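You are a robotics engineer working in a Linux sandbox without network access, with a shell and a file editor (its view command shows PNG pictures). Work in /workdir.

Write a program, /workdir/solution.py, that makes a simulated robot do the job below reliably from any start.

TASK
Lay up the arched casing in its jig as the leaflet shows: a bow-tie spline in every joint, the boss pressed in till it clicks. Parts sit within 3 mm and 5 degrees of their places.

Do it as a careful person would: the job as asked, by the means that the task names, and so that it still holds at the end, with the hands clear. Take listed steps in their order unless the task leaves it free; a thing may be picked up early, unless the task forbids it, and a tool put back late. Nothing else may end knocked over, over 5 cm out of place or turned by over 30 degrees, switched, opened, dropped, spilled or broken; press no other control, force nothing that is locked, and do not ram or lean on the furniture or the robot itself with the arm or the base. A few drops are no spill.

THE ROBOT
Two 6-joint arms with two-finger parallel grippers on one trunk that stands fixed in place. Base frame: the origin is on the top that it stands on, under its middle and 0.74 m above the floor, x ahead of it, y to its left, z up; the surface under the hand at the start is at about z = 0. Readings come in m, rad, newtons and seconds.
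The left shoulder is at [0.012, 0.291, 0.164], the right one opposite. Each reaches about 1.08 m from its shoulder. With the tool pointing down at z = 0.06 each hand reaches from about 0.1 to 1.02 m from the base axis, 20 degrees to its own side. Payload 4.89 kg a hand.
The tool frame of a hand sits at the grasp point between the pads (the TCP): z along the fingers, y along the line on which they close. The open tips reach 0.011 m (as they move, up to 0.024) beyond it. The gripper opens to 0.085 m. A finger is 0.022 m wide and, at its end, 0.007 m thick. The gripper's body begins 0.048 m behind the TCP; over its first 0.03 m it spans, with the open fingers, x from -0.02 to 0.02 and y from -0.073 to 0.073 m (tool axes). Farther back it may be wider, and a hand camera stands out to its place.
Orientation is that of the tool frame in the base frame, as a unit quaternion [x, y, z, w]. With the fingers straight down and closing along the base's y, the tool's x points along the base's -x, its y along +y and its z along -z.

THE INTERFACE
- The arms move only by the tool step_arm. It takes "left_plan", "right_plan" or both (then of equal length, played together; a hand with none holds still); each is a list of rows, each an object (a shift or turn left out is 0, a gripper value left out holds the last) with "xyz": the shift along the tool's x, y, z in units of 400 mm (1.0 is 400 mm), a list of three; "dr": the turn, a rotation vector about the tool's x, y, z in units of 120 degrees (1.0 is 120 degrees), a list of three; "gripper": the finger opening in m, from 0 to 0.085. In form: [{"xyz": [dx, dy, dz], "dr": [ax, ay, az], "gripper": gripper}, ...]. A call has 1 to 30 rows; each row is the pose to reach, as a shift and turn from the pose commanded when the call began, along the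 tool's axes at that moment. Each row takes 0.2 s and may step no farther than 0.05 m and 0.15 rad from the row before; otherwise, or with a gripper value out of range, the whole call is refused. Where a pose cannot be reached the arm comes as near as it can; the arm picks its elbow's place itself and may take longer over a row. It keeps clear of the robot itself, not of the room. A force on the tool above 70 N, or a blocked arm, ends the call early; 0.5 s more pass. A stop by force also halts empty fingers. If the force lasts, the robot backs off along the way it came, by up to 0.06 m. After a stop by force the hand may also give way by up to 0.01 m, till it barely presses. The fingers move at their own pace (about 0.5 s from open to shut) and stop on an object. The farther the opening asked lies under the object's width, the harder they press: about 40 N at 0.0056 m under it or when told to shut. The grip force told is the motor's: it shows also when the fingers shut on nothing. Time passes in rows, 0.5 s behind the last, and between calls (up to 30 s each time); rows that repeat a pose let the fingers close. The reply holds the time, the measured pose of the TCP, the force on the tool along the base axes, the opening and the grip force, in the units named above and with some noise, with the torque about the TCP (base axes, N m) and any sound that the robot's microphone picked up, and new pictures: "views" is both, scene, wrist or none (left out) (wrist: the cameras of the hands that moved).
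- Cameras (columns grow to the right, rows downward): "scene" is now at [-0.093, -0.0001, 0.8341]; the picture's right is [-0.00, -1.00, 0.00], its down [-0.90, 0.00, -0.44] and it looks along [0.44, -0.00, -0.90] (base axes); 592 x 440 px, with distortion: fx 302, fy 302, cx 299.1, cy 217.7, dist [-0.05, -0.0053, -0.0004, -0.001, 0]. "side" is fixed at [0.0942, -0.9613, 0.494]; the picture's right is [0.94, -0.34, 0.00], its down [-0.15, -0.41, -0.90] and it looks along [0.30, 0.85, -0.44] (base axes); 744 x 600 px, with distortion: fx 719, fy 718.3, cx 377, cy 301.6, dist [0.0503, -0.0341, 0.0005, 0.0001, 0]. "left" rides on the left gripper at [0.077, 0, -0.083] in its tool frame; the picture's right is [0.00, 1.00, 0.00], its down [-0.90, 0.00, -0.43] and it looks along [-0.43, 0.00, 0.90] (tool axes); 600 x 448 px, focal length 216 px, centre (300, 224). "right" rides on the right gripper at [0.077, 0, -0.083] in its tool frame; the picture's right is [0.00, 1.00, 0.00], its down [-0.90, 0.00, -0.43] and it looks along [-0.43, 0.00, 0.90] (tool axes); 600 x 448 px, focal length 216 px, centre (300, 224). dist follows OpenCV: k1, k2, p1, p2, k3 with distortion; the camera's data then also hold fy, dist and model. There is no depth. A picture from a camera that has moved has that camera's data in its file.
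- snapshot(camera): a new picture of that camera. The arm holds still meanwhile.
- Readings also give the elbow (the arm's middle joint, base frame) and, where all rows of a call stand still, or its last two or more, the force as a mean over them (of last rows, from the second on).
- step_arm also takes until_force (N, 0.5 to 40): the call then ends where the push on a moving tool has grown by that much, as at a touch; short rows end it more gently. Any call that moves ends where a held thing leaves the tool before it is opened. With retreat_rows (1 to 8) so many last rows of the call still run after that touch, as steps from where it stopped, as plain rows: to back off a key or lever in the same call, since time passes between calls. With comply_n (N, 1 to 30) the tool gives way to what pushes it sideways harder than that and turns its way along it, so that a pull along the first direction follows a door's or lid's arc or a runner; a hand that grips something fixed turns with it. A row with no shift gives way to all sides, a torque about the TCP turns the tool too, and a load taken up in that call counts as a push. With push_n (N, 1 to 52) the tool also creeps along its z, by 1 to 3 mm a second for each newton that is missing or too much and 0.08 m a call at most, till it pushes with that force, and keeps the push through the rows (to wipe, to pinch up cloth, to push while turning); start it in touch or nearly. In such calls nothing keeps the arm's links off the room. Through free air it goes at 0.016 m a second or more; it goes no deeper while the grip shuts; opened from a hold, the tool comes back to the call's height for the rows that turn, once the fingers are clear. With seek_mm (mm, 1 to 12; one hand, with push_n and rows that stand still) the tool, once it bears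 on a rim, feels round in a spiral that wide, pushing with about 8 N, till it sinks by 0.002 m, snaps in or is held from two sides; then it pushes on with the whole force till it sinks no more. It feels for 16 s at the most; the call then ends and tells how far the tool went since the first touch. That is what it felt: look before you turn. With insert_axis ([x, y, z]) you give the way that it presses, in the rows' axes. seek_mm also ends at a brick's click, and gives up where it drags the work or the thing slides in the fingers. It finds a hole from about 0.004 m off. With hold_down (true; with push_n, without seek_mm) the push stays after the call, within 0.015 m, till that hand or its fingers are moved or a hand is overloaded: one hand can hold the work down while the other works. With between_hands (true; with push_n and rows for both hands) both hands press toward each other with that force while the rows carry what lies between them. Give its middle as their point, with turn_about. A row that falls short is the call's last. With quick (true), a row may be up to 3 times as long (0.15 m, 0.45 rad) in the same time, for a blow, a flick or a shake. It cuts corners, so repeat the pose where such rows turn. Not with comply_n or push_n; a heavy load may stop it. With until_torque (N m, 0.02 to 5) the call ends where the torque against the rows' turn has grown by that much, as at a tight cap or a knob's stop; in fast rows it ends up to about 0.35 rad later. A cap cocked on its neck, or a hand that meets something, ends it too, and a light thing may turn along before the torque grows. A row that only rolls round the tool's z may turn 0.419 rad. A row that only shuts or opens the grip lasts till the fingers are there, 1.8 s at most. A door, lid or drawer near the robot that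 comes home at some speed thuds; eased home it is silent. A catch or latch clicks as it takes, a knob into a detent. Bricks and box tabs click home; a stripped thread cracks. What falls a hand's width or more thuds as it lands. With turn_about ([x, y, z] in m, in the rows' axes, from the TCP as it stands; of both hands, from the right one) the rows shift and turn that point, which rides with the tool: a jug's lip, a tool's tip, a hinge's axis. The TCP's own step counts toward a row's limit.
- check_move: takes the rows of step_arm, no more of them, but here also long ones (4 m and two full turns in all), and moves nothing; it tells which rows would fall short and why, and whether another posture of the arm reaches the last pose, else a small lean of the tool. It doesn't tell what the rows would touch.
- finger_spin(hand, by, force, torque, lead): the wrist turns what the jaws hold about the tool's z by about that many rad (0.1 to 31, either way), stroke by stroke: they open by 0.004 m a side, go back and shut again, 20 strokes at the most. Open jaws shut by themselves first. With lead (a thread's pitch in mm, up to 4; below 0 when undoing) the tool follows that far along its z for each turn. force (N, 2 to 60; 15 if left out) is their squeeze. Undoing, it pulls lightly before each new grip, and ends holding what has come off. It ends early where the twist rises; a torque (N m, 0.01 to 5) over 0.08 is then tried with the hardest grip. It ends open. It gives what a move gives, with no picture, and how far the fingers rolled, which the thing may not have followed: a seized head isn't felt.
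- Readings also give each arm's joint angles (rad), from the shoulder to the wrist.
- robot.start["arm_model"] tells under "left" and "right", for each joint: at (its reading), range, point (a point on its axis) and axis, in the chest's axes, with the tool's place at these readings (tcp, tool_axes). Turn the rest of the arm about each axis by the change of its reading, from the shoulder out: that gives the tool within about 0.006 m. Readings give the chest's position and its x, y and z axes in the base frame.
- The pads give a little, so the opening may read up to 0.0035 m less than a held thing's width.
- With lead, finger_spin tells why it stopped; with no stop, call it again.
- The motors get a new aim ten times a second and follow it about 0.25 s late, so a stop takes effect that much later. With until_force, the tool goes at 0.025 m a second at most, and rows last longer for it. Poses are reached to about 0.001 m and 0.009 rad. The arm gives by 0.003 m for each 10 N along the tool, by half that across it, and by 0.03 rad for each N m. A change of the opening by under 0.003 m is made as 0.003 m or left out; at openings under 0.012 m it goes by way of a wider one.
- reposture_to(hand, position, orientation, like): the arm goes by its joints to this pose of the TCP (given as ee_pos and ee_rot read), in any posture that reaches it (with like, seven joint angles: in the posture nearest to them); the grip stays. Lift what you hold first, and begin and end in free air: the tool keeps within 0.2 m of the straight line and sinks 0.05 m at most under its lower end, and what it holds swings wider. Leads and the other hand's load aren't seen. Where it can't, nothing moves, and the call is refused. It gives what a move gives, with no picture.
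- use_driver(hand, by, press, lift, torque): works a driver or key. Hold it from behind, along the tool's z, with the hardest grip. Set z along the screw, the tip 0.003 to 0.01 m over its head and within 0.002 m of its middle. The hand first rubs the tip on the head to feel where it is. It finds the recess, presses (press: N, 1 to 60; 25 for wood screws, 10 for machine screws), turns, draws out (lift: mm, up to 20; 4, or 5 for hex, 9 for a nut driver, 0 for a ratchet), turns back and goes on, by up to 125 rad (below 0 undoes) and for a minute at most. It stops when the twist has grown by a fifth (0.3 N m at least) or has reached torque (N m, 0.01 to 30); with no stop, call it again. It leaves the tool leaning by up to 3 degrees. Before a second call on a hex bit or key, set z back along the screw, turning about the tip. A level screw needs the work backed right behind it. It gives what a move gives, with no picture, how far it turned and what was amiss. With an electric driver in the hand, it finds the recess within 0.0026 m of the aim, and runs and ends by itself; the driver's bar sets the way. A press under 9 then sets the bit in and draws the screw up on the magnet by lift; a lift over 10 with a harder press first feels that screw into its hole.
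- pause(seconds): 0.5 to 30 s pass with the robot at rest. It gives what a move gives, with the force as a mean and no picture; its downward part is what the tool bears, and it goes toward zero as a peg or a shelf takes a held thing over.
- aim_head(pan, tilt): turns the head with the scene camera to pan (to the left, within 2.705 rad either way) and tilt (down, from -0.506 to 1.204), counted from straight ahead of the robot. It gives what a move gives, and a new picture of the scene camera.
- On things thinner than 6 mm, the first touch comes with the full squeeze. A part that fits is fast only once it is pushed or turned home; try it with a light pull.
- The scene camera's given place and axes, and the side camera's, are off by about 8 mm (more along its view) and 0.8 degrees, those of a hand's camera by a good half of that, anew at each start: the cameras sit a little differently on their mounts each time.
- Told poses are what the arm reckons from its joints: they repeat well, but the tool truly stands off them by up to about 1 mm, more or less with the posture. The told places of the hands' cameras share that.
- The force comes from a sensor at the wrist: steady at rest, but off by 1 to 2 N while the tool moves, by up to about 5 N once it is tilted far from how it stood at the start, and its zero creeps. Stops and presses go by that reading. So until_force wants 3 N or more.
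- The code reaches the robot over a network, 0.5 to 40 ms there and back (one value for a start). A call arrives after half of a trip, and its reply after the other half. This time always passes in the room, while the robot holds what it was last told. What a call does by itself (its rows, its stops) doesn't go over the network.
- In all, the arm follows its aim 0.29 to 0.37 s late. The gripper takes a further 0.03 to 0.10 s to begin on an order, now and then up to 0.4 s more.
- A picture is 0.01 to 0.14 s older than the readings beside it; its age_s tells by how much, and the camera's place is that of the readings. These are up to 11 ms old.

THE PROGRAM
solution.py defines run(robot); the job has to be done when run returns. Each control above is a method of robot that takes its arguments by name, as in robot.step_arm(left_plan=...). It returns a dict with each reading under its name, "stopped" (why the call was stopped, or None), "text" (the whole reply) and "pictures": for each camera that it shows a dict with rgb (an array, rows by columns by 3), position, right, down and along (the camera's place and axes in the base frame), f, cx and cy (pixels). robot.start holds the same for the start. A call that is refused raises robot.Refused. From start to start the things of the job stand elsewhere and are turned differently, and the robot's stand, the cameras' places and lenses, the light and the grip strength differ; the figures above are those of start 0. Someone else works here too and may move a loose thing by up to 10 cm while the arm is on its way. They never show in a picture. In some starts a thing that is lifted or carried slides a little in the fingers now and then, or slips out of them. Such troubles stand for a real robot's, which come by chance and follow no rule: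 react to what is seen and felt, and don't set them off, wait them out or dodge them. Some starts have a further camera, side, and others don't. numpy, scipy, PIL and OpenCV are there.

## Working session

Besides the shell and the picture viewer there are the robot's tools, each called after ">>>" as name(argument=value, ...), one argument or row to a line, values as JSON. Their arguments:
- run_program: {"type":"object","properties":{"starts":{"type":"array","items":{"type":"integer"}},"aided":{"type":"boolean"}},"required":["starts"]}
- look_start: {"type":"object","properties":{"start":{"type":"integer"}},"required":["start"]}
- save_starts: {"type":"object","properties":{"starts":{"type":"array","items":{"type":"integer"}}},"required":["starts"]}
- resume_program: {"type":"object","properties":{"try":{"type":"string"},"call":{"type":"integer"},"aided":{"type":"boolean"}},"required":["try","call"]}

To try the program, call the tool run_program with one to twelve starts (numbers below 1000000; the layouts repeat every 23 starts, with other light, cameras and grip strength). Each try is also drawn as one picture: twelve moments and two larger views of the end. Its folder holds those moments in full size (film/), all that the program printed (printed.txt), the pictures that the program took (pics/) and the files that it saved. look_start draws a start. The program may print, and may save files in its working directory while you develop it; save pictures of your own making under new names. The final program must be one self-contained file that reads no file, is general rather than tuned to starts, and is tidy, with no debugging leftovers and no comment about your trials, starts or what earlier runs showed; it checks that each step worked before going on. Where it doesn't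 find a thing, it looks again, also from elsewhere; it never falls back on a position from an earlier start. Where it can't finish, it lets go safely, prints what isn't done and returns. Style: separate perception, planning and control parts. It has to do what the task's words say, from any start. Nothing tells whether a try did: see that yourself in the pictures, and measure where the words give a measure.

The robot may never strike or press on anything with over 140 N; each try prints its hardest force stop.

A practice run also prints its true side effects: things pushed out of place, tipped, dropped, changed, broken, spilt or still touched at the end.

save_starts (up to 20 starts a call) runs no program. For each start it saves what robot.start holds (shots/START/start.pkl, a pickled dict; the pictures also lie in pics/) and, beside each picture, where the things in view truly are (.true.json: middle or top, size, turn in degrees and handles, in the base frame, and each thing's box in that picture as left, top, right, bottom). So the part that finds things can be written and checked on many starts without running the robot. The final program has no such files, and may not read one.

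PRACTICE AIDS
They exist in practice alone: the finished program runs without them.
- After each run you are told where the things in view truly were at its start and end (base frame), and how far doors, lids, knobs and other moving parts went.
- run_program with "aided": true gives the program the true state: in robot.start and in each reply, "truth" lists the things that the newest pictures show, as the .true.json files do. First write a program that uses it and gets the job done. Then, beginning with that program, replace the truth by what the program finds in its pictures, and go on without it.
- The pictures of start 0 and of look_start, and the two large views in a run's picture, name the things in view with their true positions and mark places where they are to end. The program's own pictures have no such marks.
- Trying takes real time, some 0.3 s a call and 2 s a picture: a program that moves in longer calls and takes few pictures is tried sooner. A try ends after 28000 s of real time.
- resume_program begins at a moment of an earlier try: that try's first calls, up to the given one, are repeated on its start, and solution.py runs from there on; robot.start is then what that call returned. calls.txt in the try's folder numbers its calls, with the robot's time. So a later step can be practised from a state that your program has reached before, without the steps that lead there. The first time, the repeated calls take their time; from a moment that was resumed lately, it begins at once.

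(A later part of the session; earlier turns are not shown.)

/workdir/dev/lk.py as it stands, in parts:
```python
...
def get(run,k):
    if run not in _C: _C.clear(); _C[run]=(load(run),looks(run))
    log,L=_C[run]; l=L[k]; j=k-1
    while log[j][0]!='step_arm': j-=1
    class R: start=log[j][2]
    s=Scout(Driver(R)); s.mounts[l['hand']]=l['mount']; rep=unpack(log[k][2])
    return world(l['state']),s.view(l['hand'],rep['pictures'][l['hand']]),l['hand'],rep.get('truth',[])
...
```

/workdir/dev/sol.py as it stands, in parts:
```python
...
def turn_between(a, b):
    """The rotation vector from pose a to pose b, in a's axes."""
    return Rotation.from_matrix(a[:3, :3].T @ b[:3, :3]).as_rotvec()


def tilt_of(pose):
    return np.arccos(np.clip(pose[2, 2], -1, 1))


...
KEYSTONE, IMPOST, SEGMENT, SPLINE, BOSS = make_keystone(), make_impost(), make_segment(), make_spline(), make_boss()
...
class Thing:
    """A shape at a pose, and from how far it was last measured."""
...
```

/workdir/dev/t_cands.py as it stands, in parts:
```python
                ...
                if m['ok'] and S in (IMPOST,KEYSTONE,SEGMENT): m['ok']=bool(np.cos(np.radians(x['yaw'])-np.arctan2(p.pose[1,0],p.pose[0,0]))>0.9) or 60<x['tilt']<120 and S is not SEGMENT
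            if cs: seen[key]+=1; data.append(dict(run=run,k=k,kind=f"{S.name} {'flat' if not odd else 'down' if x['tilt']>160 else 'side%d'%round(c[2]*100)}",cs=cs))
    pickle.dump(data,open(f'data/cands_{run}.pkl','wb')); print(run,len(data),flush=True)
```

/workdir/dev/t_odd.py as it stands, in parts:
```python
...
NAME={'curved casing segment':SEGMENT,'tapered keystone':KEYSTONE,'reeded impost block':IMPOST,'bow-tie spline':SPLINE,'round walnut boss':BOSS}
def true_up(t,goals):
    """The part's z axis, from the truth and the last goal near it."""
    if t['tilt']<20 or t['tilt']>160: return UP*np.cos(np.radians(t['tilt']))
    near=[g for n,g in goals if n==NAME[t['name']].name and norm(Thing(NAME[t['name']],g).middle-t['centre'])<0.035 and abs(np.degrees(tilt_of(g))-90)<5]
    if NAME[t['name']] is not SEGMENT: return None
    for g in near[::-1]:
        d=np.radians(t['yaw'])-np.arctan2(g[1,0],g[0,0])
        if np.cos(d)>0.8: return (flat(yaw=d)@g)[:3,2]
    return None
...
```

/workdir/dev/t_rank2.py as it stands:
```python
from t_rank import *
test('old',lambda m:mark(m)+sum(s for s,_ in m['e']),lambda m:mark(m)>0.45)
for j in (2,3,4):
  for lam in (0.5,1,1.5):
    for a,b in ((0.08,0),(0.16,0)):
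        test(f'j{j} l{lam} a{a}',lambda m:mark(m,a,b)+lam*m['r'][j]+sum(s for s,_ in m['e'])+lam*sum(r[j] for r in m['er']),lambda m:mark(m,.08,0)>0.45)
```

```bash
cd /workdir/dev; python - <<'E'
s=open('t_odd.py').read()
s=s.replace("    if NAME[t['name']] is not SEGMENT: return None\n","    if NAME[t['name']] is not SEGMENT: return near[-1][:3,2] if near and NAME[t['name']] in (IMPOST,KEYSTONE) else None\n")
open('t_odd.py','w').write(s)
s=open('t_cands.py').read()
s=s.replace("            if cs: seen","            near=[g for n,g in L[k].get('goals',[]) if n==S.name and norm(Thing(S,g).middle-c)<0.008 and abs(np.degrees(tilt_of(g))-90)<5]\n            if near and S in (IMPOST,KEYSTONE):\n                for m in cs: m['ok']=m['ok'] and norm(turn_between(m['pose'],near[-1]))<0.4\n            if cs: seen")
open('t_cands.py','w').write(s)
E
(sh -c 'R="18:1 18:2 17:0 17:3"; python t_cands.py $R; python t_recall.py $R' > /tmp/t1.txt 2>&1 &); sh -c 'R="18:4 18:6 17:8"; python t_cands.py $R; python t_recall.py $R' > /dev/null; while pgrep -f "t_recall|t_cands" >/dev/null; do sleep 5; done; sed -i 's/for j in (2,3,4)/for j in (2,)/; s/(0.08,0),(0.16,0)/(0.08,0),(0.08,0.06)/' t_rank2.py; python t_rank2.py | sed "s/'//g; s/segment/seg/g; s/none: [0-9]*,//; s/nocand: [0-9]*,\?//; s/+[0-9]\//\//g; s/ [a-z]* [a-z0-9]*:0\/[0-9]*//g" | cut -c1-240
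```

```text
old {ok: 814,  bad: 40, } | boss down:1/19 boss side1:3/21 impost down:8/17 impost side2:14/28 impost side3:2/11 seg flat:1/212 seg side3:5/24 seg side5:4/92 spline flat:1/233 spline side1:1/4
j2 l0.5 a0.08 {ok: 836,  bad: 22, } | boss down:1/19 boss flat:1/41 boss side1:2/21 impost down:9/17 impost flat:1/79 impost side2:1/28 impost side3:2/11 seg flat:2/212 seg side5:2/92 spline side1:1/4
j2 l0.5 a0.08 {ok: 836,  bad: 22, } | boss down:1/19 boss flat:1/41 boss side1:2/21 impost down:9/17 impost flat:1/79 impost side2:1/28 impost side3:2/11 seg flat:2/212 seg side5:2/92 spline side1:1/4
j2 l1 a0.08 {ok: 837,  bad: 21, } | boss down:2/19 boss flat:1/41 impost down:8/17 impost flat:2/79 impost side2:1/28 impost side3:2/11 seg down:1/43 seg flat:2/212 seg side5:1/92 spline side1:1/4
j2 l1 a0.08 {ok: 837,   bad: 21} | boss down:2/19 boss flat:1/41 impost down:9/17 impost flat:2/79 impost side2:1/28 impost side3:2/11 seg down:1/43 seg flat:1/212 seg side5:1/92 spline side1:1/4
j2 l1.5 a0.08 {ok: 833,  bad: 25, } | boss down:2/19 boss flat:1/41 impost down:8/17 impost flat:5/79 impost side2:1/28 impost side3:2/11 seg down:2/43 seg flat:2/212 seg side5:1/92 spline side1:1/4
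j2 l1.5 a0.08 {ok: 835,   bad: 23} | boss down:2/19 boss flat:1/41 impost down:8/17 impost flat:4/79 impost side2:1/28 impost side3:2/11 seg down:2/43 seg flat:1/212 seg side5:1/92 spline side1:1/4
```

```bash
cd /workdir && ls src dev && wc -l src/*.py && cat build.sh
```

```text
dev:
avg.py
calls.py
col.py
collect.py
data
drops.py
ds.py
e1.py
e2.py
e3.py
edit.py
epi.py
fitjig.py
fitparts.py
geo.py
grab.py
hist.py
jigfit.pkl
jigs.pkl
layouts.py
lg.sh
lib0.py
lib1.py
lk.py
mounts.pkl
near.py
ortho.py
ov.py
pic.py
probe.py
probefit.py
rec.py
replay.py
slides.py
sol.py
src_v10
src_v11
src_v12
src_v13
stick.py
t2.py
t_bias.py
t_boss.py
t_calib.py
t_cands.py
t_edge.py
t_fitedges.py
t_fitmodel.py
t_hold.py
t_hold2.py
t_lean.py
t_margin.py
t_odd.py
t_onjig.py
t_onjig2.py
t_onjig3.py
t_parts.py
t_plan.py
t_rank.py
t_rank2.py
t_rank3.py
t_recall.py
t_ref.py
t_ref2.py
t_scene.py
t_see.py
t_stray.py
t_stray2.py
t_upset.py
t_upset2.py
t_upset3.py
t_upset4.py
t_wedge.py
truth.py

src:
10_shapes.py
20_robot.py
30_vision.py
40_world.py
50_plan.py
60_control.py
70_job.py
90_dev.py
   377 src/10_shapes.py
   108 src/20_robot.py
   368 src/30_vision.py
   294 src/40_world.py
   413 src/50_plan.py
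    86 src/60_control.py
   469 src/70_job.py
   132 src/90_dev.py
  2247 total
#!/bin/bash
# build.sh [dev]: join the sections into solution.py (dev adds the recorder)
cd /workdir
python - <<'P'
import glob
open('dev/sol.py','w').write('\n\n\n'.join(open(f).read().strip('\n') for f in sorted(glob.glob('src/[1-8]*.py')))+'\n')
P
cp dev/sol.py solution.py
[ "$1" = dev ] && cat src/9*.py >> solution.py
exit 0
```

```bash
cd /workdir && cat src/40_world.py
```

```text
CLOSE_VIEW = 0.25


def in_good_sight(eye, points):
    """Whether points on the table are near enough, and seen steeply enough, to tell parts apart."""
    rays = eye - points
    return (norm(rays, axis=-1) < 0.5) & (unit(rays)[..., 2] > 0.55)


def footprint_distance(thing, points):
    """How far points are from a thing's bounding box, seen from above."""
    local = apply(inv(thing.pose), points * [1, 1, 0] + thing.middle * UP)
    return norm(local - np.clip(local, thing.shape.low, thing.shape.high), axis=1)


def unlikeliness(part):
    """By how much a pose has to fit better than the upright one; a plain underside fits too easily."""
    plain_side_up = part.shape is not BOSS and tilt_of(part.pose) > 135 * DEG
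    return 0.08 * (not part.upright) + 0.12 * plain_side_up


class World:
    """What is known of the table: the jig, the leaflet, the parts, and where parts may still hide.

    loose: the parts that are not seated; strays: wood that was seen but not recognised; upset: the shapes
    of which a part may have fallen over; spots: points on the table, with the doubt that a part lies there;
    earlier: the last few views from the hands.
    """

    def __init__(self, table, jig, leaflet):
        self.table, self.jig, self.leaflet = table, jig, leaflet
        self.slots, self.loose, self.strays, self.upset = make_slots(), [], [], set()
        self.blue, self.earlier = {}, []
        spots = plane_grid(table.min(0), table.max(0), 0.01, 0.0).reshape(-1, 3)
        self.spots = spots[[cv2.pointPolygonTest(table, tuple(spot[:2]), True) > 0.02 for spot in spots]]
        self.doubt = np.ones(len(self.spots))
        self.bare = np.zeros(len(self.spots), bool)

    def place_of(self, slot):
        return self.jig.pose @ slot.pose

    def placed(self):
        return [slot.part for slot in self.slots if slot.part]

    def things(self, without=None):
        return [thing for thing in [self.jig] + self.placed() + self.loose if thing is not without]

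    def lacking(self):
        """The shapes of which fewer are known than the job needs."""
        return [shape for shape in PART_SHAPES if sum(part.shape is shape for part in self.loose)
                < sum(slot.shape is shape and not slot.part for slot in self.slots)]

    def rests_of(self, shape):
        """The ways in which a part of this shape may be lying."""
        return shape.rests if shape in self.upset else shape.rests[:1]

    def same_part(self, part):
        """A part as it is known now, turned like its earlier record; None unless seen there from close by."""
        for other in self.loose:
            if other.shape is part.shape and other.seen_from < CLOSE_VIEW and norm(other.middle - part.middle) < 0.012:
                other.pose = min((other.pose @ twin for twin in part.shape.twins),
                                 key=lambda pose: norm(turn_between(pose, part.pose)))
                if norm(turn_between(other.pose, part.pose)) < 20 * DEG:
                    return other
        return None

    # ---- parts on the table --------------------------------------------------------------------------

    def signed_map(self, view, camera):
        """Per pixel: +1 for wood on the table, -1 for the bare table, 0 where the bare table cannot show."""
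        blue = view.table_warmth()
        if blue is not None:
            self.blue.setdefault(camera, []).append(blue)
        if camera not in self.blue:
            return np.zeros_like(view.warmth)
        fixtures = [corners for thing in [self.jig, self.leaflet] + self.placed() for corners in thing.blocks]
        hidden = view.covered | (view.outline([at_height(self.table, 0)]) == 0) | grown(view.outline(fixtures), 2)
        signed = np.clip((view.warmth - np.median(self.blue[camera]) - 0.25) / 0.1, -1, 1)
        return (signed * ~hidden).astype(np.float32)

    def unexplained(self, view, signed, slack):
        """A signed map with the known loose parts, and some pixels round them, taken out."""
        known = view.outline([corners for part in self.loose for corners in part.blocks])
        return signed * ~grown(known, slack)

    def read_overview(self, view):
        """Renew from a head picture where unknown parts may lie."""
        signed = self.unexplained(view, self.signed_map(view, "scene"), 6)
        wood, blue = (cv2.blur((sign * signed > 0.3).astype(np.float32), (7, 7)) for sign in (1, -1))
        pixels = view.project(self.spots)
        self.bare = view.sample(blue, pixels, 0) > 0.97
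        self.doubt = np.where(view.sample(wood, pixels, 0) > 0.1, 10, np.where(self.bare, 0.02, 1.0))
        for thing in self.things() + [self.leaflet]:
            self.doubt[footprint_distance(thing, self.spots) < 0.005] = 0

    def read_close_view(self, view, hand):
        """Follow the known parts in a hand's picture, and add those that are new."""
        signed = self.signed_map(view, hand)
        for part in list(self.loose):
            self._follow(view, signed, part)
        self.strays = []
        waiting = blobs_of(self.unexplained(view, signed, 3) > 0.3, 40)
        while waiting:
            blob = waiting.pop(0)
            patch = view.on_plane(np.argwhere(blob)[:, ::-1], 0.012)
            extent = np.ptp(patch, axis=0).max()
            if not 0.012 < extent < 0.3 or not in_good_sight(view.eye, patch.mean(0)):
                continue
            part = self._identify(view, signed, blob, [shape for shape in PART_SHAPES if shape.radius < extent])
            if part:
                self.loose = [other for other in self.loose if norm(other.middle - part.middle) > 0.018] + [part]
                waiting += blobs_of(blob & (self.unexplained(view, signed, 3) > 0.3), 60)
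            elif np.median(view.warmth[blob]) > np.median(self.blue[hand]) + 0.52:
                self.strays.append(block(cv2.convexHull(patch[:, :2].astype(np.float32))[:, 0], 0, HEAD_TOP))
        seen = view.sample(signed, view.project(self.spots), 0) * in_good_sight(view.eye, self.spots)
        self.bare = (self.bare | (seen < -0.5)) & (seen < 0.5)
        self.doubt[seen < -0.5] *= 0.01
        self.doubt[seen > 0] *= 0.5
        for part in self.loose:
            self.doubt[footprint_distance(part, self.spots) < 0.01] = 0
        self.earlier = self.earlier[-2:] + [view]

    def _follow(self, view, signed, part):
        """Measure a known part anew if this picture allows it, and forget it if it is no longer there."""
        judged, ground, _ = silhouette_check(view, signed, part)
        distance = norm(part.middle - view.eye)
        in_sight = in_good_sight(view.eye, part.middle)
        against_table = in_sight and judged > 0.6 and not part.propped
        uncovered = view.sample(view.covered, view.project(part.corners), True).mean() < 0.2
        if against_table and distance < max(1.2 * part.seen_from, CLOSE_VIEW):
            self.loose.remove(part)
            alike = [shape for shape in PART_SHAPES if 0.6 < shape.radius / part.shape.radius < 1.6]
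            found = self._identify(view, signed, view.outline(part.blocks) > 0, alike, part)
            if found or (judged < 0.85 and ground < 0.15):
                self.loose.append(found or part)
        elif judged > 0.3 and ground > (0.45 if against_table else 0.8):
            self.loose.remove(part)
        elif in_sight and distance < CLOSE_VIEW and uncovered:
            spread = FREE_SPREAD if part.propped else level_spread(0.002, 0.06)
            pose, support = fit_thing([view], part, self.things(part), spread, 0.004)
            if support > 0.5:
                part.pose, part.seen_from = pose, distance
            elif part.propped and support < 0.35:
                self.loose.remove(part)

    def _identify(self, view, signed, blob, shapes, expected=None):
        """The part on the table that best explains a blob, if any does."""
        signed = self.unexplained(view, signed, 1)
        guesses = [(score, shape, pose) for shape in shapes for rest in self.rests_of(shape)
                   for score, pose in silhouette_guesses(view, signed, blob, shape, rest, shape.radius / 25)[:4]]
        least = max([0.5] + [score - 0.15 for score, _, _ in guesses])
        parts = [Thing(shape, pose) for score, shape, pose in guesses if score > least]
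        found = []
        for part in parts + ([Thing(expected.shape, expected.pose)] if expected else []):
            part.pose, support = fit_thing([view], part, self.things(), level_spread(0.004, 0.12), 0.005)
            part.seen_from = norm(part.middle - view.eye)
            judged, ground, clutter = silhouette_check(view, signed, part)
            mark = support - 2 * ground - 0.5 * clutter - unlikeliness(part)
            plain = judged > 0.5 if expected else judged > 0.65 and clutter < 0.15 + 3 * part.shape.radius
            if mark > 0.45 and plain and blob[view.outline(part.blocks) > 0].any():
                found.append((mark, part))
        if any(part.shape in self.upset for _, part in found):
            found = [(mark + self._borne_out(part), part) for mark, part in found]
        return max(found, key=lambda pair: pair[0])[1] if found else None

    def _borne_out(self, part):
        """How well the earlier views agree with a part's pose: from one side, fallen poses can look alike."""
        return sum(fit_thing([view], part, self.things(), level_spread(0.001, 0.05), 0.003)[1]
                   for view in self.earlier if in_good_sight(view.eye, part.middle))

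    # ---- parts in and on the jig ---------------------------------------------------------------------

    def reddish_map(self, view):
        """Per pixel: +1 for unknown reddish or dark wood, -1 for what it may lie on, 0 where it cannot show."""
        def pixels_of(things):
            return grown(view.outline([corners for thing in things for corners in thing.blocks]), 1)

        plate = pixels_of([self.jig]) & ~view.covered
        if plate.sum() < 2000:
            return np.zeros_like(view.warmth)
        red, warmth = (hue - np.median(hue[plate]) for hue in (view.colour @ np.float32([1, -2.1, 1]), view.warmth))
        signed = np.minimum((red - 0.12) / 0.04, (warmth + 0.4) / 0.08)
        placed, brightness = self.placed(), view.colour[..., 0]
        alike = [part for part in placed + self.loose if part.shape in (SPLINE, BOSS) or part not in placed]
        hidden = view.covered | (view.outline([at_height(self.table, 0)]) == 0) | pixels_of(alike + [self.leaflet])
        for part in placed:
            face = pixels_of([part]) & ~hidden
            if part.shape in (KEYSTONE, IMPOST) and face.any():
                signed[face] = (np.percentile(brightness[face], 70) - brightness[face] - 0.25) / 0.08
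        return np.clip(signed, -1, 1) * ~hidden

    def find_on_jig(self, views, shape, centre):
        """Look near a point, in pictures from different sides, for a part that lies on the jig or against it."""
        maps = [self.reddish_map(view) for view in views]
        floors = 0, JIG_TOP, JIG_FLOOR + THICK, JIG_FLOOR + HEAD_TOP
        guesses = [guess for view, signed in zip(views, maps) for floor in floors
                   for guess in self._guesses_on(floor, view, signed, shape, centre)]
        found = [self._fit_freely(views, maps, Thing(shape, pose))
                 for _, pose in sorted(guesses, key=lambda guess: -guess[0])[:60 if shape is SEGMENT else 24]]
        if not found:
            return
        # An edge fit reaches only a few degrees far, so the best few are shaken and fitted again.
        found, random = sorted(found, key=lambda pair: -pair[0])[:4], np.random.default_rng(0)
        for k in list(range(len(found))) * 20:
            part = found[k][1]
            shaken = about(part.middle, random.normal(0, 0.13, 3)) @ moved(part.pose, random.normal(0, 0.003, 3))
            found[k] = max(found[k], self._fit_freely(views, maps, Thing(shape, shaken)), key=lambda pair: pair[0])
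        mark, part = max(found, key=lambda pair: pair[0])
        if mark > 0.5:
            self.loose.append(part)

    def _fit_freely(self, views, maps, part):
        """How well a part explains some pictures once it is fitted to them at any tilt, and the part."""
        for _ in range(2):
            part.pose, support = fit_thing(views, part, self.things(), FREE_SPREAD, 0.004)
        judged, ground, clutter = np.transpose([silhouette_check(*pair, part) for pair in zip(views, maps)])
        doubt = 0.15 if part.shape is SEGMENT else (ground + 0.5 * clutter).mean() + (judged.min() < 0.2)
        return support - doubt - 0.03 * (not part.upright) - 0.4 * self._intrudes(part), part

    def _guesses_on(self, floor, view, signed, shape, centre):
        """Scored poses for a part that rests on one level: a segment by its edges, the others by their colour."""
        def plausible(points):
            return np.abs(self._levels_under(points) - floor).min() < 0.01

        if shape is SEGMENT:
            leans = [about(shape.centre, 0.25 * way) for way in (0 * UP, ALONG_X, -ALONG_X, ALONG_Y, -ALONG_Y)]
            return [(score, pose @ lean) for score, pose in outline_guesses(view, self.things(), centre, shape, floor)
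                    if score > 0.2 and plausible(apply(pose, shape.corners)) for lean in leans]
        guesses = []
        for blob in blobs_of(signed > 0.3, 100)[:3]:
            patch = view.on_plane(np.argwhere(blob)[::5, ::-1], floor + shape.centre[2])
            if np.ptp(patch, axis=0).max() < 0.2 and in_good_sight(view.eye, patch.mean(0)) and plausible(patch):
                for rest in shape.rests + shape.leans:
                    guesses += silhouette_guesses(view, signed, blob, shape, rest, shape.radius / 20, floor)
        return [(score, pose) for score, pose in guesses if score > 0.4]

    def _intrudes(self, part):
        """Whether a part would take up the room of the jig, or of another part."""
        core = part.middle + np.array([0, 0.35, 0.7])[:, None, None] * (part.corners - part.middle)
        return any(other.shape.contains(apply(inv(other.pose), core)).any() for other in self.things())

    def _levels_under(self, points):
        """The heights on which a part could rest at these points."""
        return np.max([(footprint_distance(thing, points) < 0.001) * thing.corners[:, 2].max()
                       for thing in [self.jig] + self.placed()], 0)

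    def register(self, view, slot):
        """How far the jig appears moved in this view, judged near a slot by its edges and the parts in it."""
        move, support = fit_group([view], [self.jig] + self.placed(), self.loose, flat(*self.place_of(slot)[:3, 3]),
                                  [0.001, 0.001, 0.0005, 0.0015, 0.0015, 0.003], 0.002)
        return move if support > 0.3 else None

    def goal_for(self, view, slot, carried):
        """Where a part has to go as this view has it: its slot, shifted to suit the parts that it joins."""
        move = self.register(view, slot)
        if move is None:
            return None
        place = move @ self.place_of(slot)
        others = [Thing(thing.shape, move @ thing.pose) for thing in self.things()] + [carried]
        shifts = []
        for mate in slot.mates:
            guess = Thing(mate.shape, move @ mate.part.pose)
            pose, support = fit_thing([view], guess, others, level_spread(0.0003, 0.004), 0.0015)
            if support > 0.3:
                mate.part.pose = inv(move) @ pose
            joint = blend(slot.pose, mate.pose, 0.7) if slot.shape is SEGMENT else slot.pose
            seen = inv(place) @ move @ mate.part.pose @ inv(mate.pose) @ joint
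            shifts.append(seen[:3, 3] - (inv(slot.pose) @ joint)[:3, 3])
        shift = np.mean(shifts, 0) if shifts else np.zeros(3)
        return place @ (along_arch(shift[0]) if slot.shape is SEGMENT else flat(*shift[:2]))

    def inspect(self, view, slot, felt):
        """The part near a slot as this view shows it, or None; and whether it sits there properly.

        felt: the pose at which the hand left it.
        """
        move = self.register(view, slot)
        if move is None:
            return None, False
        others = [Thing(thing.shape, move @ thing.pose) for thing in self.things(slot.part)]
        place = self.place_of(slot)
        slid = [move @ place @ along_arch(by) for by in (0.003, -0.003) if slot.shape is SEGMENT]
        fits = [fit_thing([view], Thing(slot.shape, guess), others, [0.001, 0.001, 0.0005, 0.01, 0.01, 0.02], 0.003)
                for guess in [move @ place, felt] + slid]
        pose, support = max(fits, key=lambda fit: fit[1] + 0.04 * (fit is fits[0]))
        if support < 0.35:
            return None, False
        part = Thing(slot.shape, inv(move) @ pose, norm(pose[:3, 3] - view.eye))
        askew = turn_between(place, part.pose) * [1, 1, slot.shape is not BOSS]
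        return part, norm(part.pose[:3, 3] - place[:3, 3]) < 0.002 and norm(askew) < 3 * DEG

    def shows_seated(self, view, slot):
        """Whether a view shows, from close by, that a slot's part is still in its place."""
        return norm(slot.part.middle - view.eye) < CLOSE_VIEW and self.inspect(view, slot, slot.part.pose)[1]
```

```bash
cd /workdir && cat src/30_vision.py
```

```text
# ======================================================================================================
# Perception: pictures, edge fits, the search for things, and the map of the table
# ======================================================================================================

GAMMA = 2.2


class View:
    """One picture, with where its camera was and which pixels the robot covers."""

    def __init__(self, picture, mount, blocks):
        rgb = np.ascontiguousarray(picture["rgb"])
        self.focal = np.array([picture["f"], picture.get("fy") or picture["f"]], float)
        self.centre = np.array([picture["cx"], picture["cy"]]) - 0.5
        if picture.get("dist") is not None:
            lens = np.vstack([np.c_[np.diag(self.focal), self.centre], UP])
            rgb = cv2.undistort(rgb, lens, np.array(picture["dist"], float))
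        axes = Rotation.from_matrix(np.stack([picture["right"], picture["down"], picture["along"]], 1))
        self.told = rigid(picture["position"], axes.as_rotvec())
        self.pose = self.told @ mount
        self.size = np.array(rgb.shape[1::-1])
        self.light = (rgb.astype(np.float32) + 10) ** GAMMA
        self.colour = np.log(cv2.GaussianBlur(rgb.astype(np.float32), (0, 0), 0.8) + 5)
        self.warmth = self.colour[..., 0] - self.colour[..., 2]
        robot = self.outline(blocks)
        robot[:2], robot[-2:], robot[:, :2], robot[:, -2:] = 1, 1, 1, 1
        self.covered = grown(robot, 2)

    @property
    def eye(self):
        return self.pose[:3, 3]

    def to_pixels(self, in_camera):
        return self.centre + self.focal * in_camera[..., :2] / np.maximum(in_camera[..., 2:], 1e-3)

    def project(self, points):
        return self.to_pixels(apply(inv(self.pose), points))

    def on_plane(self, pixels, z):
        """Where the rays through these pixels meet the level plane at z (far away if they do not)."""
        rays = np.c_[(pixels - self.centre) / self.focal, np.ones(len(pixels))] @ self.pose[:3, :3].T
        return self.eye + rays * (z - self.eye[2]) / np.minimum(rays[:, 2:], -1e-3)

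    def sample(self, image, pixels, outside):
        """An image's values at some pixels, and a given value where they are out of the frame."""
        at = np.round(np.clip(pixels, -1, self.size)).astype(int)
        inside = ((at >= 0) & (at < self.size)).all(-1)
        return np.where(inside, image[at[..., 1] * inside, at[..., 0] * inside], outside)

    def resample(self, image, points):
        """What an image of this view shows at a grid of points in the room."""
        return cv2.remap(image.astype(np.float32), self.project(points).astype(np.float32), None, cv2.INTER_LINEAR)

    def outline(self, blocks):
        """The mask of the pixels that these convex blocks cover."""
        mask, near = np.zeros(self.size[::-1], np.uint8), 0.02
        for corners in blocks:
            corners = apply(inv(self.pose), corners)
            front, behind = corners[corners[:, 2] > near], corners[corners[:, 2] <= near, None]
            if len(front):
                cuts = front + (behind - front) * (front[:, 2:] - near) / (front[:, 2:] - behind[..., 2:])
                fill(mask, self.to_pixels(np.vstack([front, cuts.reshape(-1, 3)])), 1)
        return mask

    def table_warmth(self):
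        """The commonest of the bluish colours, or None if there is little blue to be seen."""
        counts, levels = np.histogram(self.warmth[~self.covered & (self.colour[..., 2] > 4)], 40, (-0.8, 0))
        warm = np.median(self.warmth[self.warmth > np.percentile(self.warmth, 90)])
        counts = np.convolve(counts, [1, 2, 1], "same") * (levels[1:] < warm - 0.5)
        peaks = np.flatnonzero((counts > max(8000, 0.3 * counts.max())) & (counts >= np.roll(counts, -1)))
        return levels[peaks[0]] + 0.01 if len(peaks) else None


# Points on a shape, the pixels at which their edges were found, the edges' normals there, and how clear they are.
Matches = namedtuple("Matches", "points pixels normals strength")


def match_edges(view, shape, in_camera, others, reach):
    """Pair points on a shape's visible edges with the nearest clear edges of the picture."""
    ends = apply(in_camera, shape.edges)
    ahead = (ends[..., 2] > 0.02).all(1)
    ends = view.to_pixels(ends)
    counts = np.minimum(np.round(norm(ends[:, 1] - ends[:, 0], axis=1) / 3.5), 120).astype(int) * ahead
    edge = np.repeat(np.arange(len(counts)), counts)
    share = (np.arange(len(edge)) - np.repeat(np.cumsum(counts) - counts, counts) + 0.7) / (counts[edge] + 0.4)
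    points = shape.edges[edge, 0] + share[:, None] * (shape.edges[edge, 1] - shape.edges[edge, 0])
    pixels = view.to_pixels(apply(in_camera, points))
    seen = ~view.sample(view.covered, pixels, True)
    for other, other_in_camera in [(shape, in_camera)] + [(o.shape, inv(view.pose) @ o.pose) for o in others]:
        back = inv(other_in_camera)
        seen[seen] = ~other.hides(apply(back @ in_camera, points[seen]), back[:3, 3])
    points, pixels, along = points[seen], pixels[seen], unit(ends[edge[seen], 1] - ends[edge[seen], 0])
    normals = along[:, ::-1] * [-1, 1]
    if not len(points):
        return Matches(points, pixels, normals, np.zeros(0))

    offsets, stretch = np.arange(-reach - 1, reach + 1.1, 0.5), np.arange(-1.5, 1.6)
    grid = (pixels[:, None, None] + normals[:, None, None] * offsets[:, None, None]
            + along[:, None, None] * stretch[:, None]).astype(np.float32).reshape(len(points), -1, 2)
    light = cv2.remap(view.light, grid, None, cv2.INTER_CUBIC, borderMode=cv2.BORDER_REPLICATE)
    light = np.maximum(light.reshape(len(points), len(offsets), -1, 3).mean(2), 100)
    # Blur acts on linear light, so an edge is placed in that; how clear it is shows better in compressed tones.
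    slope, contrast = (norm(tones[:, 2:] - tones[:, :-2], axis=2) for tones in (light, 10 * light ** (0.5 / GAMMA)))
    before, here, after, contrast = slope[:, :-2], slope[:, 1:-1], slope[:, 2:], contrast[:, 1:-1]
    merit = contrast * ((here >= after) & (here > before)) * np.exp(-2 * (offsets[2:-2] / reach) ** 2)
    best = np.arange(len(points)), merit.argmax(1)
    bend = np.minimum(before[best] - 2 * here[best] + after[best], -1e-6)
    found = offsets[2:-2][best[1]] + np.clip(0.25 * (before[best] - after[best]) / bend, -0.5, 0.5)
    strength = np.clip((contrast[best] - 1) / 4, 0, 1) * (merit[best] > 0)
    return Matches(points, pixels + normals * found[:, None], normals, strength)


def fit_edges(sights, arrange, spread, reaches):
    """Find the parameters that lay shapes' edges on the edges in pictures.

    sights: (view, shape, things that may hide it); arrange(x) gives each shape's pose in its camera's frame;
    spread: how far from zero each parameter is expected to be. Returns them and the share of edges confirmed.
    """
    spread, x = np.array(spread, float), np.zeros(len(spread))
    for reach in reaches:
        matches = [match_edges(view, shape, pose, others, reach)
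                   for (view, shape, others), pose in zip(sights, arrange(x * spread))]
        strength = np.concatenate([m.strength for m in matches])
        if len(strength) < 12:
            return x * spread, 0.0

        def misses(at):
            return np.concatenate([((view.to_pixels(apply(pose, m.points)) - m.pixels) * m.normals).sum(1)
                                   for (view, _, _), pose, m in zip(sights, arrange(at * spread), matches)])

        miss, step = misses(x), np.zeros(len(x))
        slopes = np.stack([misses(x + nudge) - miss for nudge in 0.01 * np.eye(len(x))], 1) / 0.01
        for tolerance in np.geomspace(reach / 2, reach / 5, 6):
            weighted = slopes.T * strength / (1 + ((miss + slopes @ step) / tolerance) ** 2)
            step = -np.linalg.solve(weighted @ slopes + np.eye(len(x)), weighted @ miss + x)
        x = x + step
    return x * spread, float(np.mean(strength * np.exp(-(2 * misses(x) / reaches[-1]) ** 2)))


FREE_SPREAD = [0.003, 0.003, 0.003, 0.08, 0.08, 0.08]


def level_spread(shift, turn):
    """The spread for the fit of a thing that stays on its ground."""
    return [shift, shift, 1e-4, 1e-4, 1e-4, turn]


def search_reaches(view, point, slack):
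    """Narrowing search distances in pixels, for edges near a point that may be off by slack."""
    pixel = apply(inv(view.pose), point[None])[0, 2] / view.focal[0]
    finest = np.clip(0.0013 / pixel, 2, 3.5)
    reaches = np.geomspace(np.clip(slack / pixel, finest + 0.5, 16), finest, 3 + int(slack > 0.003))
    return np.r_[reaches, finest]


def fit_group(views, group, others, pivot, spread, slack):
    """The common move of some things that fits some pictures best, and the share of their edges confirmed.

    The spread is that of shifts along and turns about the axes of the pivot, which is a pose.
    """
    def move(x):
        return pivot @ rigid(x[:3], x[3:]) @ inv(pivot)

    pairs = list(itertools.product(views, group))
    sights = [(view, thing.shape, [other for other in group + others if other is not thing]) for view, thing in pairs]
    x, support = fit_edges(sights, lambda x: [inv(view.pose) @ move(x) @ thing.pose for view, thing in pairs],
                           spread, search_reaches(views[0], pivot[:3, 3], slack))
    return move(x), support


def fit_thing(views, thing, others, spread, slack, axes=np.eye(4)):
    """The pose near a thing's assumed one that fits some pictures best, and the share of its edges confirmed."""
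    move, support = fit_group(views, [thing], others, moved(axes, thing.middle - axes[:3, 3]), spread, slack)
    return move @ thing.pose, support


def grown(mask, pixels):
    """A mask widened by some pixels, or narrowed if they are negative."""
    change = cv2.dilate if pixels > 0 else cv2.erode
    return change(mask.astype(np.uint8), np.ones((2 * abs(pixels) + 1,) * 2, np.uint8)) > 0


def yaws_of(shape, rest):
    """The yaws to try for a shape that lies in one of its ways."""
    return np.arange(0, 2 * np.pi / (len(shape.turns) if rest is shape.rests[0] else 1) - 0.01, 7.5 * DEG)


def plane_grid(low, high, cell, z):
    """Rows and columns of points on a level plane."""
    return np.stack(np.meshgrid(np.arange(low[0], high[0], cell), np.arange(low[1], high[1], cell), [z]), -1)[:, :, 0]


def silhouette_guesses(view, signed, blob, shape, rest, cell, floor=0.0):
    """Poses whose silhouettes match a blob in a map of thing (+1), ground (-1) and unknown (0), best first.

    The map and the silhouettes are compared on the level plane through the thing's middle.
    """
    height = floor + Thing(shape, rest).middle[2]
    patch = view.on_plane(np.argwhere(blob)[:, ::-1], height)[:, :2]
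    low, high = patch.min(0) - shape.radius - 0.02, patch.max(0) + shape.radius + 0.02
    window = view.resample(signed, plane_grid(low, high, cell, height))

    def slid(pose):
        shadows = [view.on_plane(view.project(corners), height)[:, :2] / cell for corners in Thing(shape, pose).blocks]
        corner = np.vstack(shadows).min(0) - 4
        size = np.ceil(np.vstack(shadows).max(0) + 5 - corner).astype(int)[::-1]
        if (size >= window.shape).any():
            return 0.0, pose
        inside = np.zeros(size, np.uint8)
        for shadow in shadows:
            fill(inside, shadow - corner, 1)
        ring, inside = grown(inside, 3) & (inside == 0), grown(inside, -1)
        template = (inside / inside.sum() - ring / ring.sum()).astype(np.float32) / 2
        _, score, _, best = cv2.minMaxLoc(cv2.matchTemplate(window, template, cv2.TM_CCORR))
        return score, moved(pose, np.r_[low + (best - corner) * cell, 0])

    poses = [flat(z=floor, yaw=yaw) @ rest for yaw in yaws_of(shape, rest)]
    scored = [slid(moved(pose, np.r_[(low + high) / 2 - Thing(shape, pose).middle[:2], 0])) for pose in poses]
    if height - floor > 0.02:
        # The silhouette of a tall thing changes with its place, so it is drawn once more where it was found.
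        scored = [slid(pose) for _, pose in scored]
    return sorted(peaks_of(scored), key=lambda guess: -guess[0])


def peaks_of(scored):
    """Of scored guesses that go round in yaw, those that beat their neighbours."""
    scores = np.array([score for score, _ in scored])
    peaks = (scores >= np.roll(scores, 1)) & (scores >= np.roll(scores, -1))
    return [guess for guess, peak in zip(scored, peaks) if peak]


def outline_guesses(view, known, centre, shape, floor):
    """Scored poses near a point at which a shape's top edges lie on edges that the known things do not explain.

    Directions are compared as complex numbers with the angle doubled, so that it does not matter which side is darker.
    """
    cell, half = 0.001, 0.1 + shape.radius
    explained = view.covered.astype(np.uint8)
    for thing in known:
        ends = np.clip(view.project(apply(thing.pose, thing.shape.edges)), -5000, 5000)
        cv2.polylines(explained, np.round(ends).astype(np.int32), False, 1, 2)
    edges = shape.edges[shape.edges[..., 2].min(1) > shape.high[2] - 0.009]
    grid = plane_grid(centre - half, centre + half, cell, floor + edges[..., 2].mean())
    down, right = np.gradient(view.resample(view.colour, grid), axis=(0, 1))
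    field = ((right + 1j * down) ** 2).sum(2)
    field *= (view.resample(1 - explained, grid) > 0.5) / (np.abs(field) + 0.03 ** 2)
    field = cv2.GaussianBlur(np.dstack([field.real, field.imag]).astype(np.float32), (0, 0), 1.2)

    ends = edges[..., 0] + 1j * edges[..., 1]
    ends = ends[np.abs(ends[:, 1] - ends[:, 0]) > cell]
    strokes = [np.linspace(a, b, int(abs(b - a) / cell)) for a, b in ends]
    points = np.concatenate(strokes)
    normals = np.repeat(-np.exp(2j * np.angle(ends[:, 1] - ends[:, 0])), [len(stroke) for stroke in strokes])
    middle, scored = int(np.abs(points).max() / cell) + 1, []
    for yaw in yaws_of(shape, shape.rests[0]):
        at, values = points * np.exp(1j * yaw) / cell + middle * (1 + 1j), normals * np.exp(2j * yaw) / len(points)
        template = np.zeros((2 * middle + 1, 2 * middle + 1, 2), np.float32)
        np.add.at(template, tuple(np.round([at.imag, at.real]).astype(int)), np.c_[values.real, values.imag])
        _, score, _, best = cv2.minMaxLoc(cv2.matchTemplate(field, template, cv2.TM_CCORR))
        scored.append((score, flat(*(centre[:2] - half + (np.array(best) + middle) * cell), floor, yaw)))
    return peaks_of(scored)


def silhouette_check(view, signed, thing):
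    """Of a thing's silhouette: the share that can be judged, the share of that which is ground,
    and the share of its surroundings into which it might go on (wood, or hidden by the robot or the frame)."""
    outline = view.outline(thing.blocks)
    within, ring = signed[grown(outline, -1)], grown(outline, 4) & ~grown(outline, 1)
    if not within.any():
        return 0.0, 0.0, 0.0
    corners = view.project(thing.corners)
    in_frame = min(1.0, outline.sum() / cv2.contourArea(cv2.convexHull(corners.astype(np.float32))) + 0.15)
    clutter = np.mean((signed[ring] > 0) + 0.5 * view.covered[ring])
    return in_frame * np.mean(within != 0), np.mean(within[within != 0] < 0), clutter


def blobs_of(mask, least):
    """The connected regions of a mask, largest first."""
    _, labels, stats, _ = cv2.connectedComponentsWithStats(
        cv2.morphologyEx(mask.astype(np.uint8), cv2.MORPH_OPEN, np.ones((3, 3), np.uint8)))
    return [labels == k for k in 1 + np.argsort(-stats[1:, cv2.CC_STAT_AREA]) if stats[k, cv2.CC_STAT_AREA] >= least]


def find_table(view, table_warmth):
    """The corners of the blue table top."""
    blue = blobs_of((view.warmth < table_warmth + 0.12) & ~view.covered & (view.colour[..., 2] > 3.6), 1500)
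    if not blue:
        return None
    points = view.on_plane(np.argwhere(np.any(blue, 0))[::7, ::-1], 0)[:, :2]
    return cv2.boxPoints(cv2.minAreaRect(points[norm(points, axis=1) < 1.1].astype(np.float32)))


def find_jig(view, table_warmth, table):
    """The jig, as the plate-sized patch of wood on the table, the way round that its recess fits."""
    on_table = view.outline([at_height(table, 0)]) > 0
    signed = np.clip((view.warmth - table_warmth - 0.5) / 0.15, -1, 1) * ~view.covered
    fits = []
    for blob in blobs_of((signed > 0) & on_table, 2500)[:2]:
        for score, pose in silhouette_guesses(view, signed, blob, JIG, JIG.rests[0], 0.005)[:2]:
            if score > 0.6:
                fits.append(fit_thing([view], Thing(JIG, pose), [], [0.02, 0.02, 0.01, 0.01, 0.01, 0.1], 0.03))
    if not fits:
        return None
    pose = max(fits, key=lambda fit: fit[1])[0]
    origin, aside = view.on_plane(view.project(apply(pose, np.array([[0, 0, JIG_TOP], [0.1, 0, JIG_TOP]]))), JIG_TOP)
    return Thing(JIG, flat(*origin[:2], 0, np.arctan2(*(aside - origin)[1::-1])))


def find_leaflet(view, table_warmth, table):
    """The leaflet, as the pale leaning board whose lower borders stand against the blue of the table."""
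    excess = view.warmth - table_warmth
    pale = (np.abs(excess - 0.35) < 0.2) & (view.colour[..., 1] > np.median(view.colour[..., 1]))
    signed = cv2.GaussianBlur((pale.astype(np.float32) - (excess < 0.13)) * ~view.covered, (0, 0), 1.5)

    def border(inset):
        slope = unit(LEAFLET.corners[1] - LEAFLET.corners[0])
        foot = [np.array([x, 0, 0]) + inset * slope for x in np.linspace(-0.19, 0.19, 16)]
        return np.array(foot + [np.array([side * (0.21 - inset), 0, 0]) + up * slope
                                for side in (-1, 1) for up in np.linspace(0.02, 0.14, 8)])

    def score(places):
        poses = np.array([flat(x, y, 0, yaw) for x, y, yaw in places])
        inside, outside = (view.sample(signed, view.project(apply(poses, border(inset))), 0) for inset in (0.01, -0.01))
        return (inside - outside).mean(1) / 2

    (near, right), (far, left) = table.min(0), table.max(0)
    places = np.array(list(itertools.product(np.arange(near, far, 0.012), np.arange(right + 0.2, left - 0.2, 0.02),
                                             np.arange(-110, -69, 5) * DEG)))
    for step in ((0.004, 0.006, 1.5 * DEG), (0.0015, 0.002, 0.5 * DEG)):
        places = places[score(places).argmax()] + np.array(list(itertools.product(range(-4, 5), repeat=3))) * step
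    x, y, yaw = places[score(places).argmax()]
    return Thing(LEAFLET, flat(x, y, 0, yaw)) if score(places).max() > 0.4 else None


def calibrate(views, mount, jig, jig_spread, reaches):
    """How a camera sits on its mount, and where the jig is, from pictures of the jig."""
    def results(x):
        return mount @ rigid(x[:3], x[3:6]), jig.pose @ flat(x[6], x[7], 0, x[8])

    def arrange(x):
        seat, pose = results(x)
        return [inv(view.told @ seat) @ pose for view in views]

    spread = [0.006] * 3 + [0.01] * 3 + [jig_spread, jig_spread, 2 * jig_spread]
    x, support = fit_edges([(view, JIG, []) for view in views], arrange, spread, reaches)
    return *results(x), support


def measure_hold(view, tool, shape, hold, width):
    """How a carried part sits in the fingers, as the tool's pose in its frame; None if it cannot be made out."""
    closing = tool[:3, 1]
    down = unit(closing * closing[2] - UP)
    axes = np.eye(4)
    axes[:3, :3] = np.c_[np.cross(closing, down), closing, down]
    pads = tool @ flat(z=tip_reach(width) - 0.008)

    def fit(sag, swing, spread, slack):
        guess = moved(pads @ rigid(turn=(0, swing, 0)) @ inv(pads) @ tool @ inv(hold), sag * down)
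        pose, support = fit_thing([view], Thing(shape, guess), [], spread, slack, axes)
        return support, inv(pose) @ tool

    steady = fit(0, 0, [0.0004, 0.0002, 0.0004, 0.003, 0.005, 0.005], 0.0015)
    sagged = [fit(sag, 0, [0.0003, 0.0002, 0.002, 0.003, 0.005, 0.005], 0.002) for sag in (0.002, 0.005, 0.008)]
    swung = [fit(sag, swing, [0.002, 0.0003, 0.002, 0.005, 0.06, 0.02], 0.003)
             for sag in (0, 0.004) for swing in (0, 0.12, -0.12, 0.25, -0.25)]
    doubts = [0] + [0.05] * len(sagged) + [0.3] * len(swung)
    (support, found), _ = max(zip([steady] + sagged + swung, doubts), key=lambda pair: pair[0][0] - pair[1])
    return found if support > 0.35 else None
```

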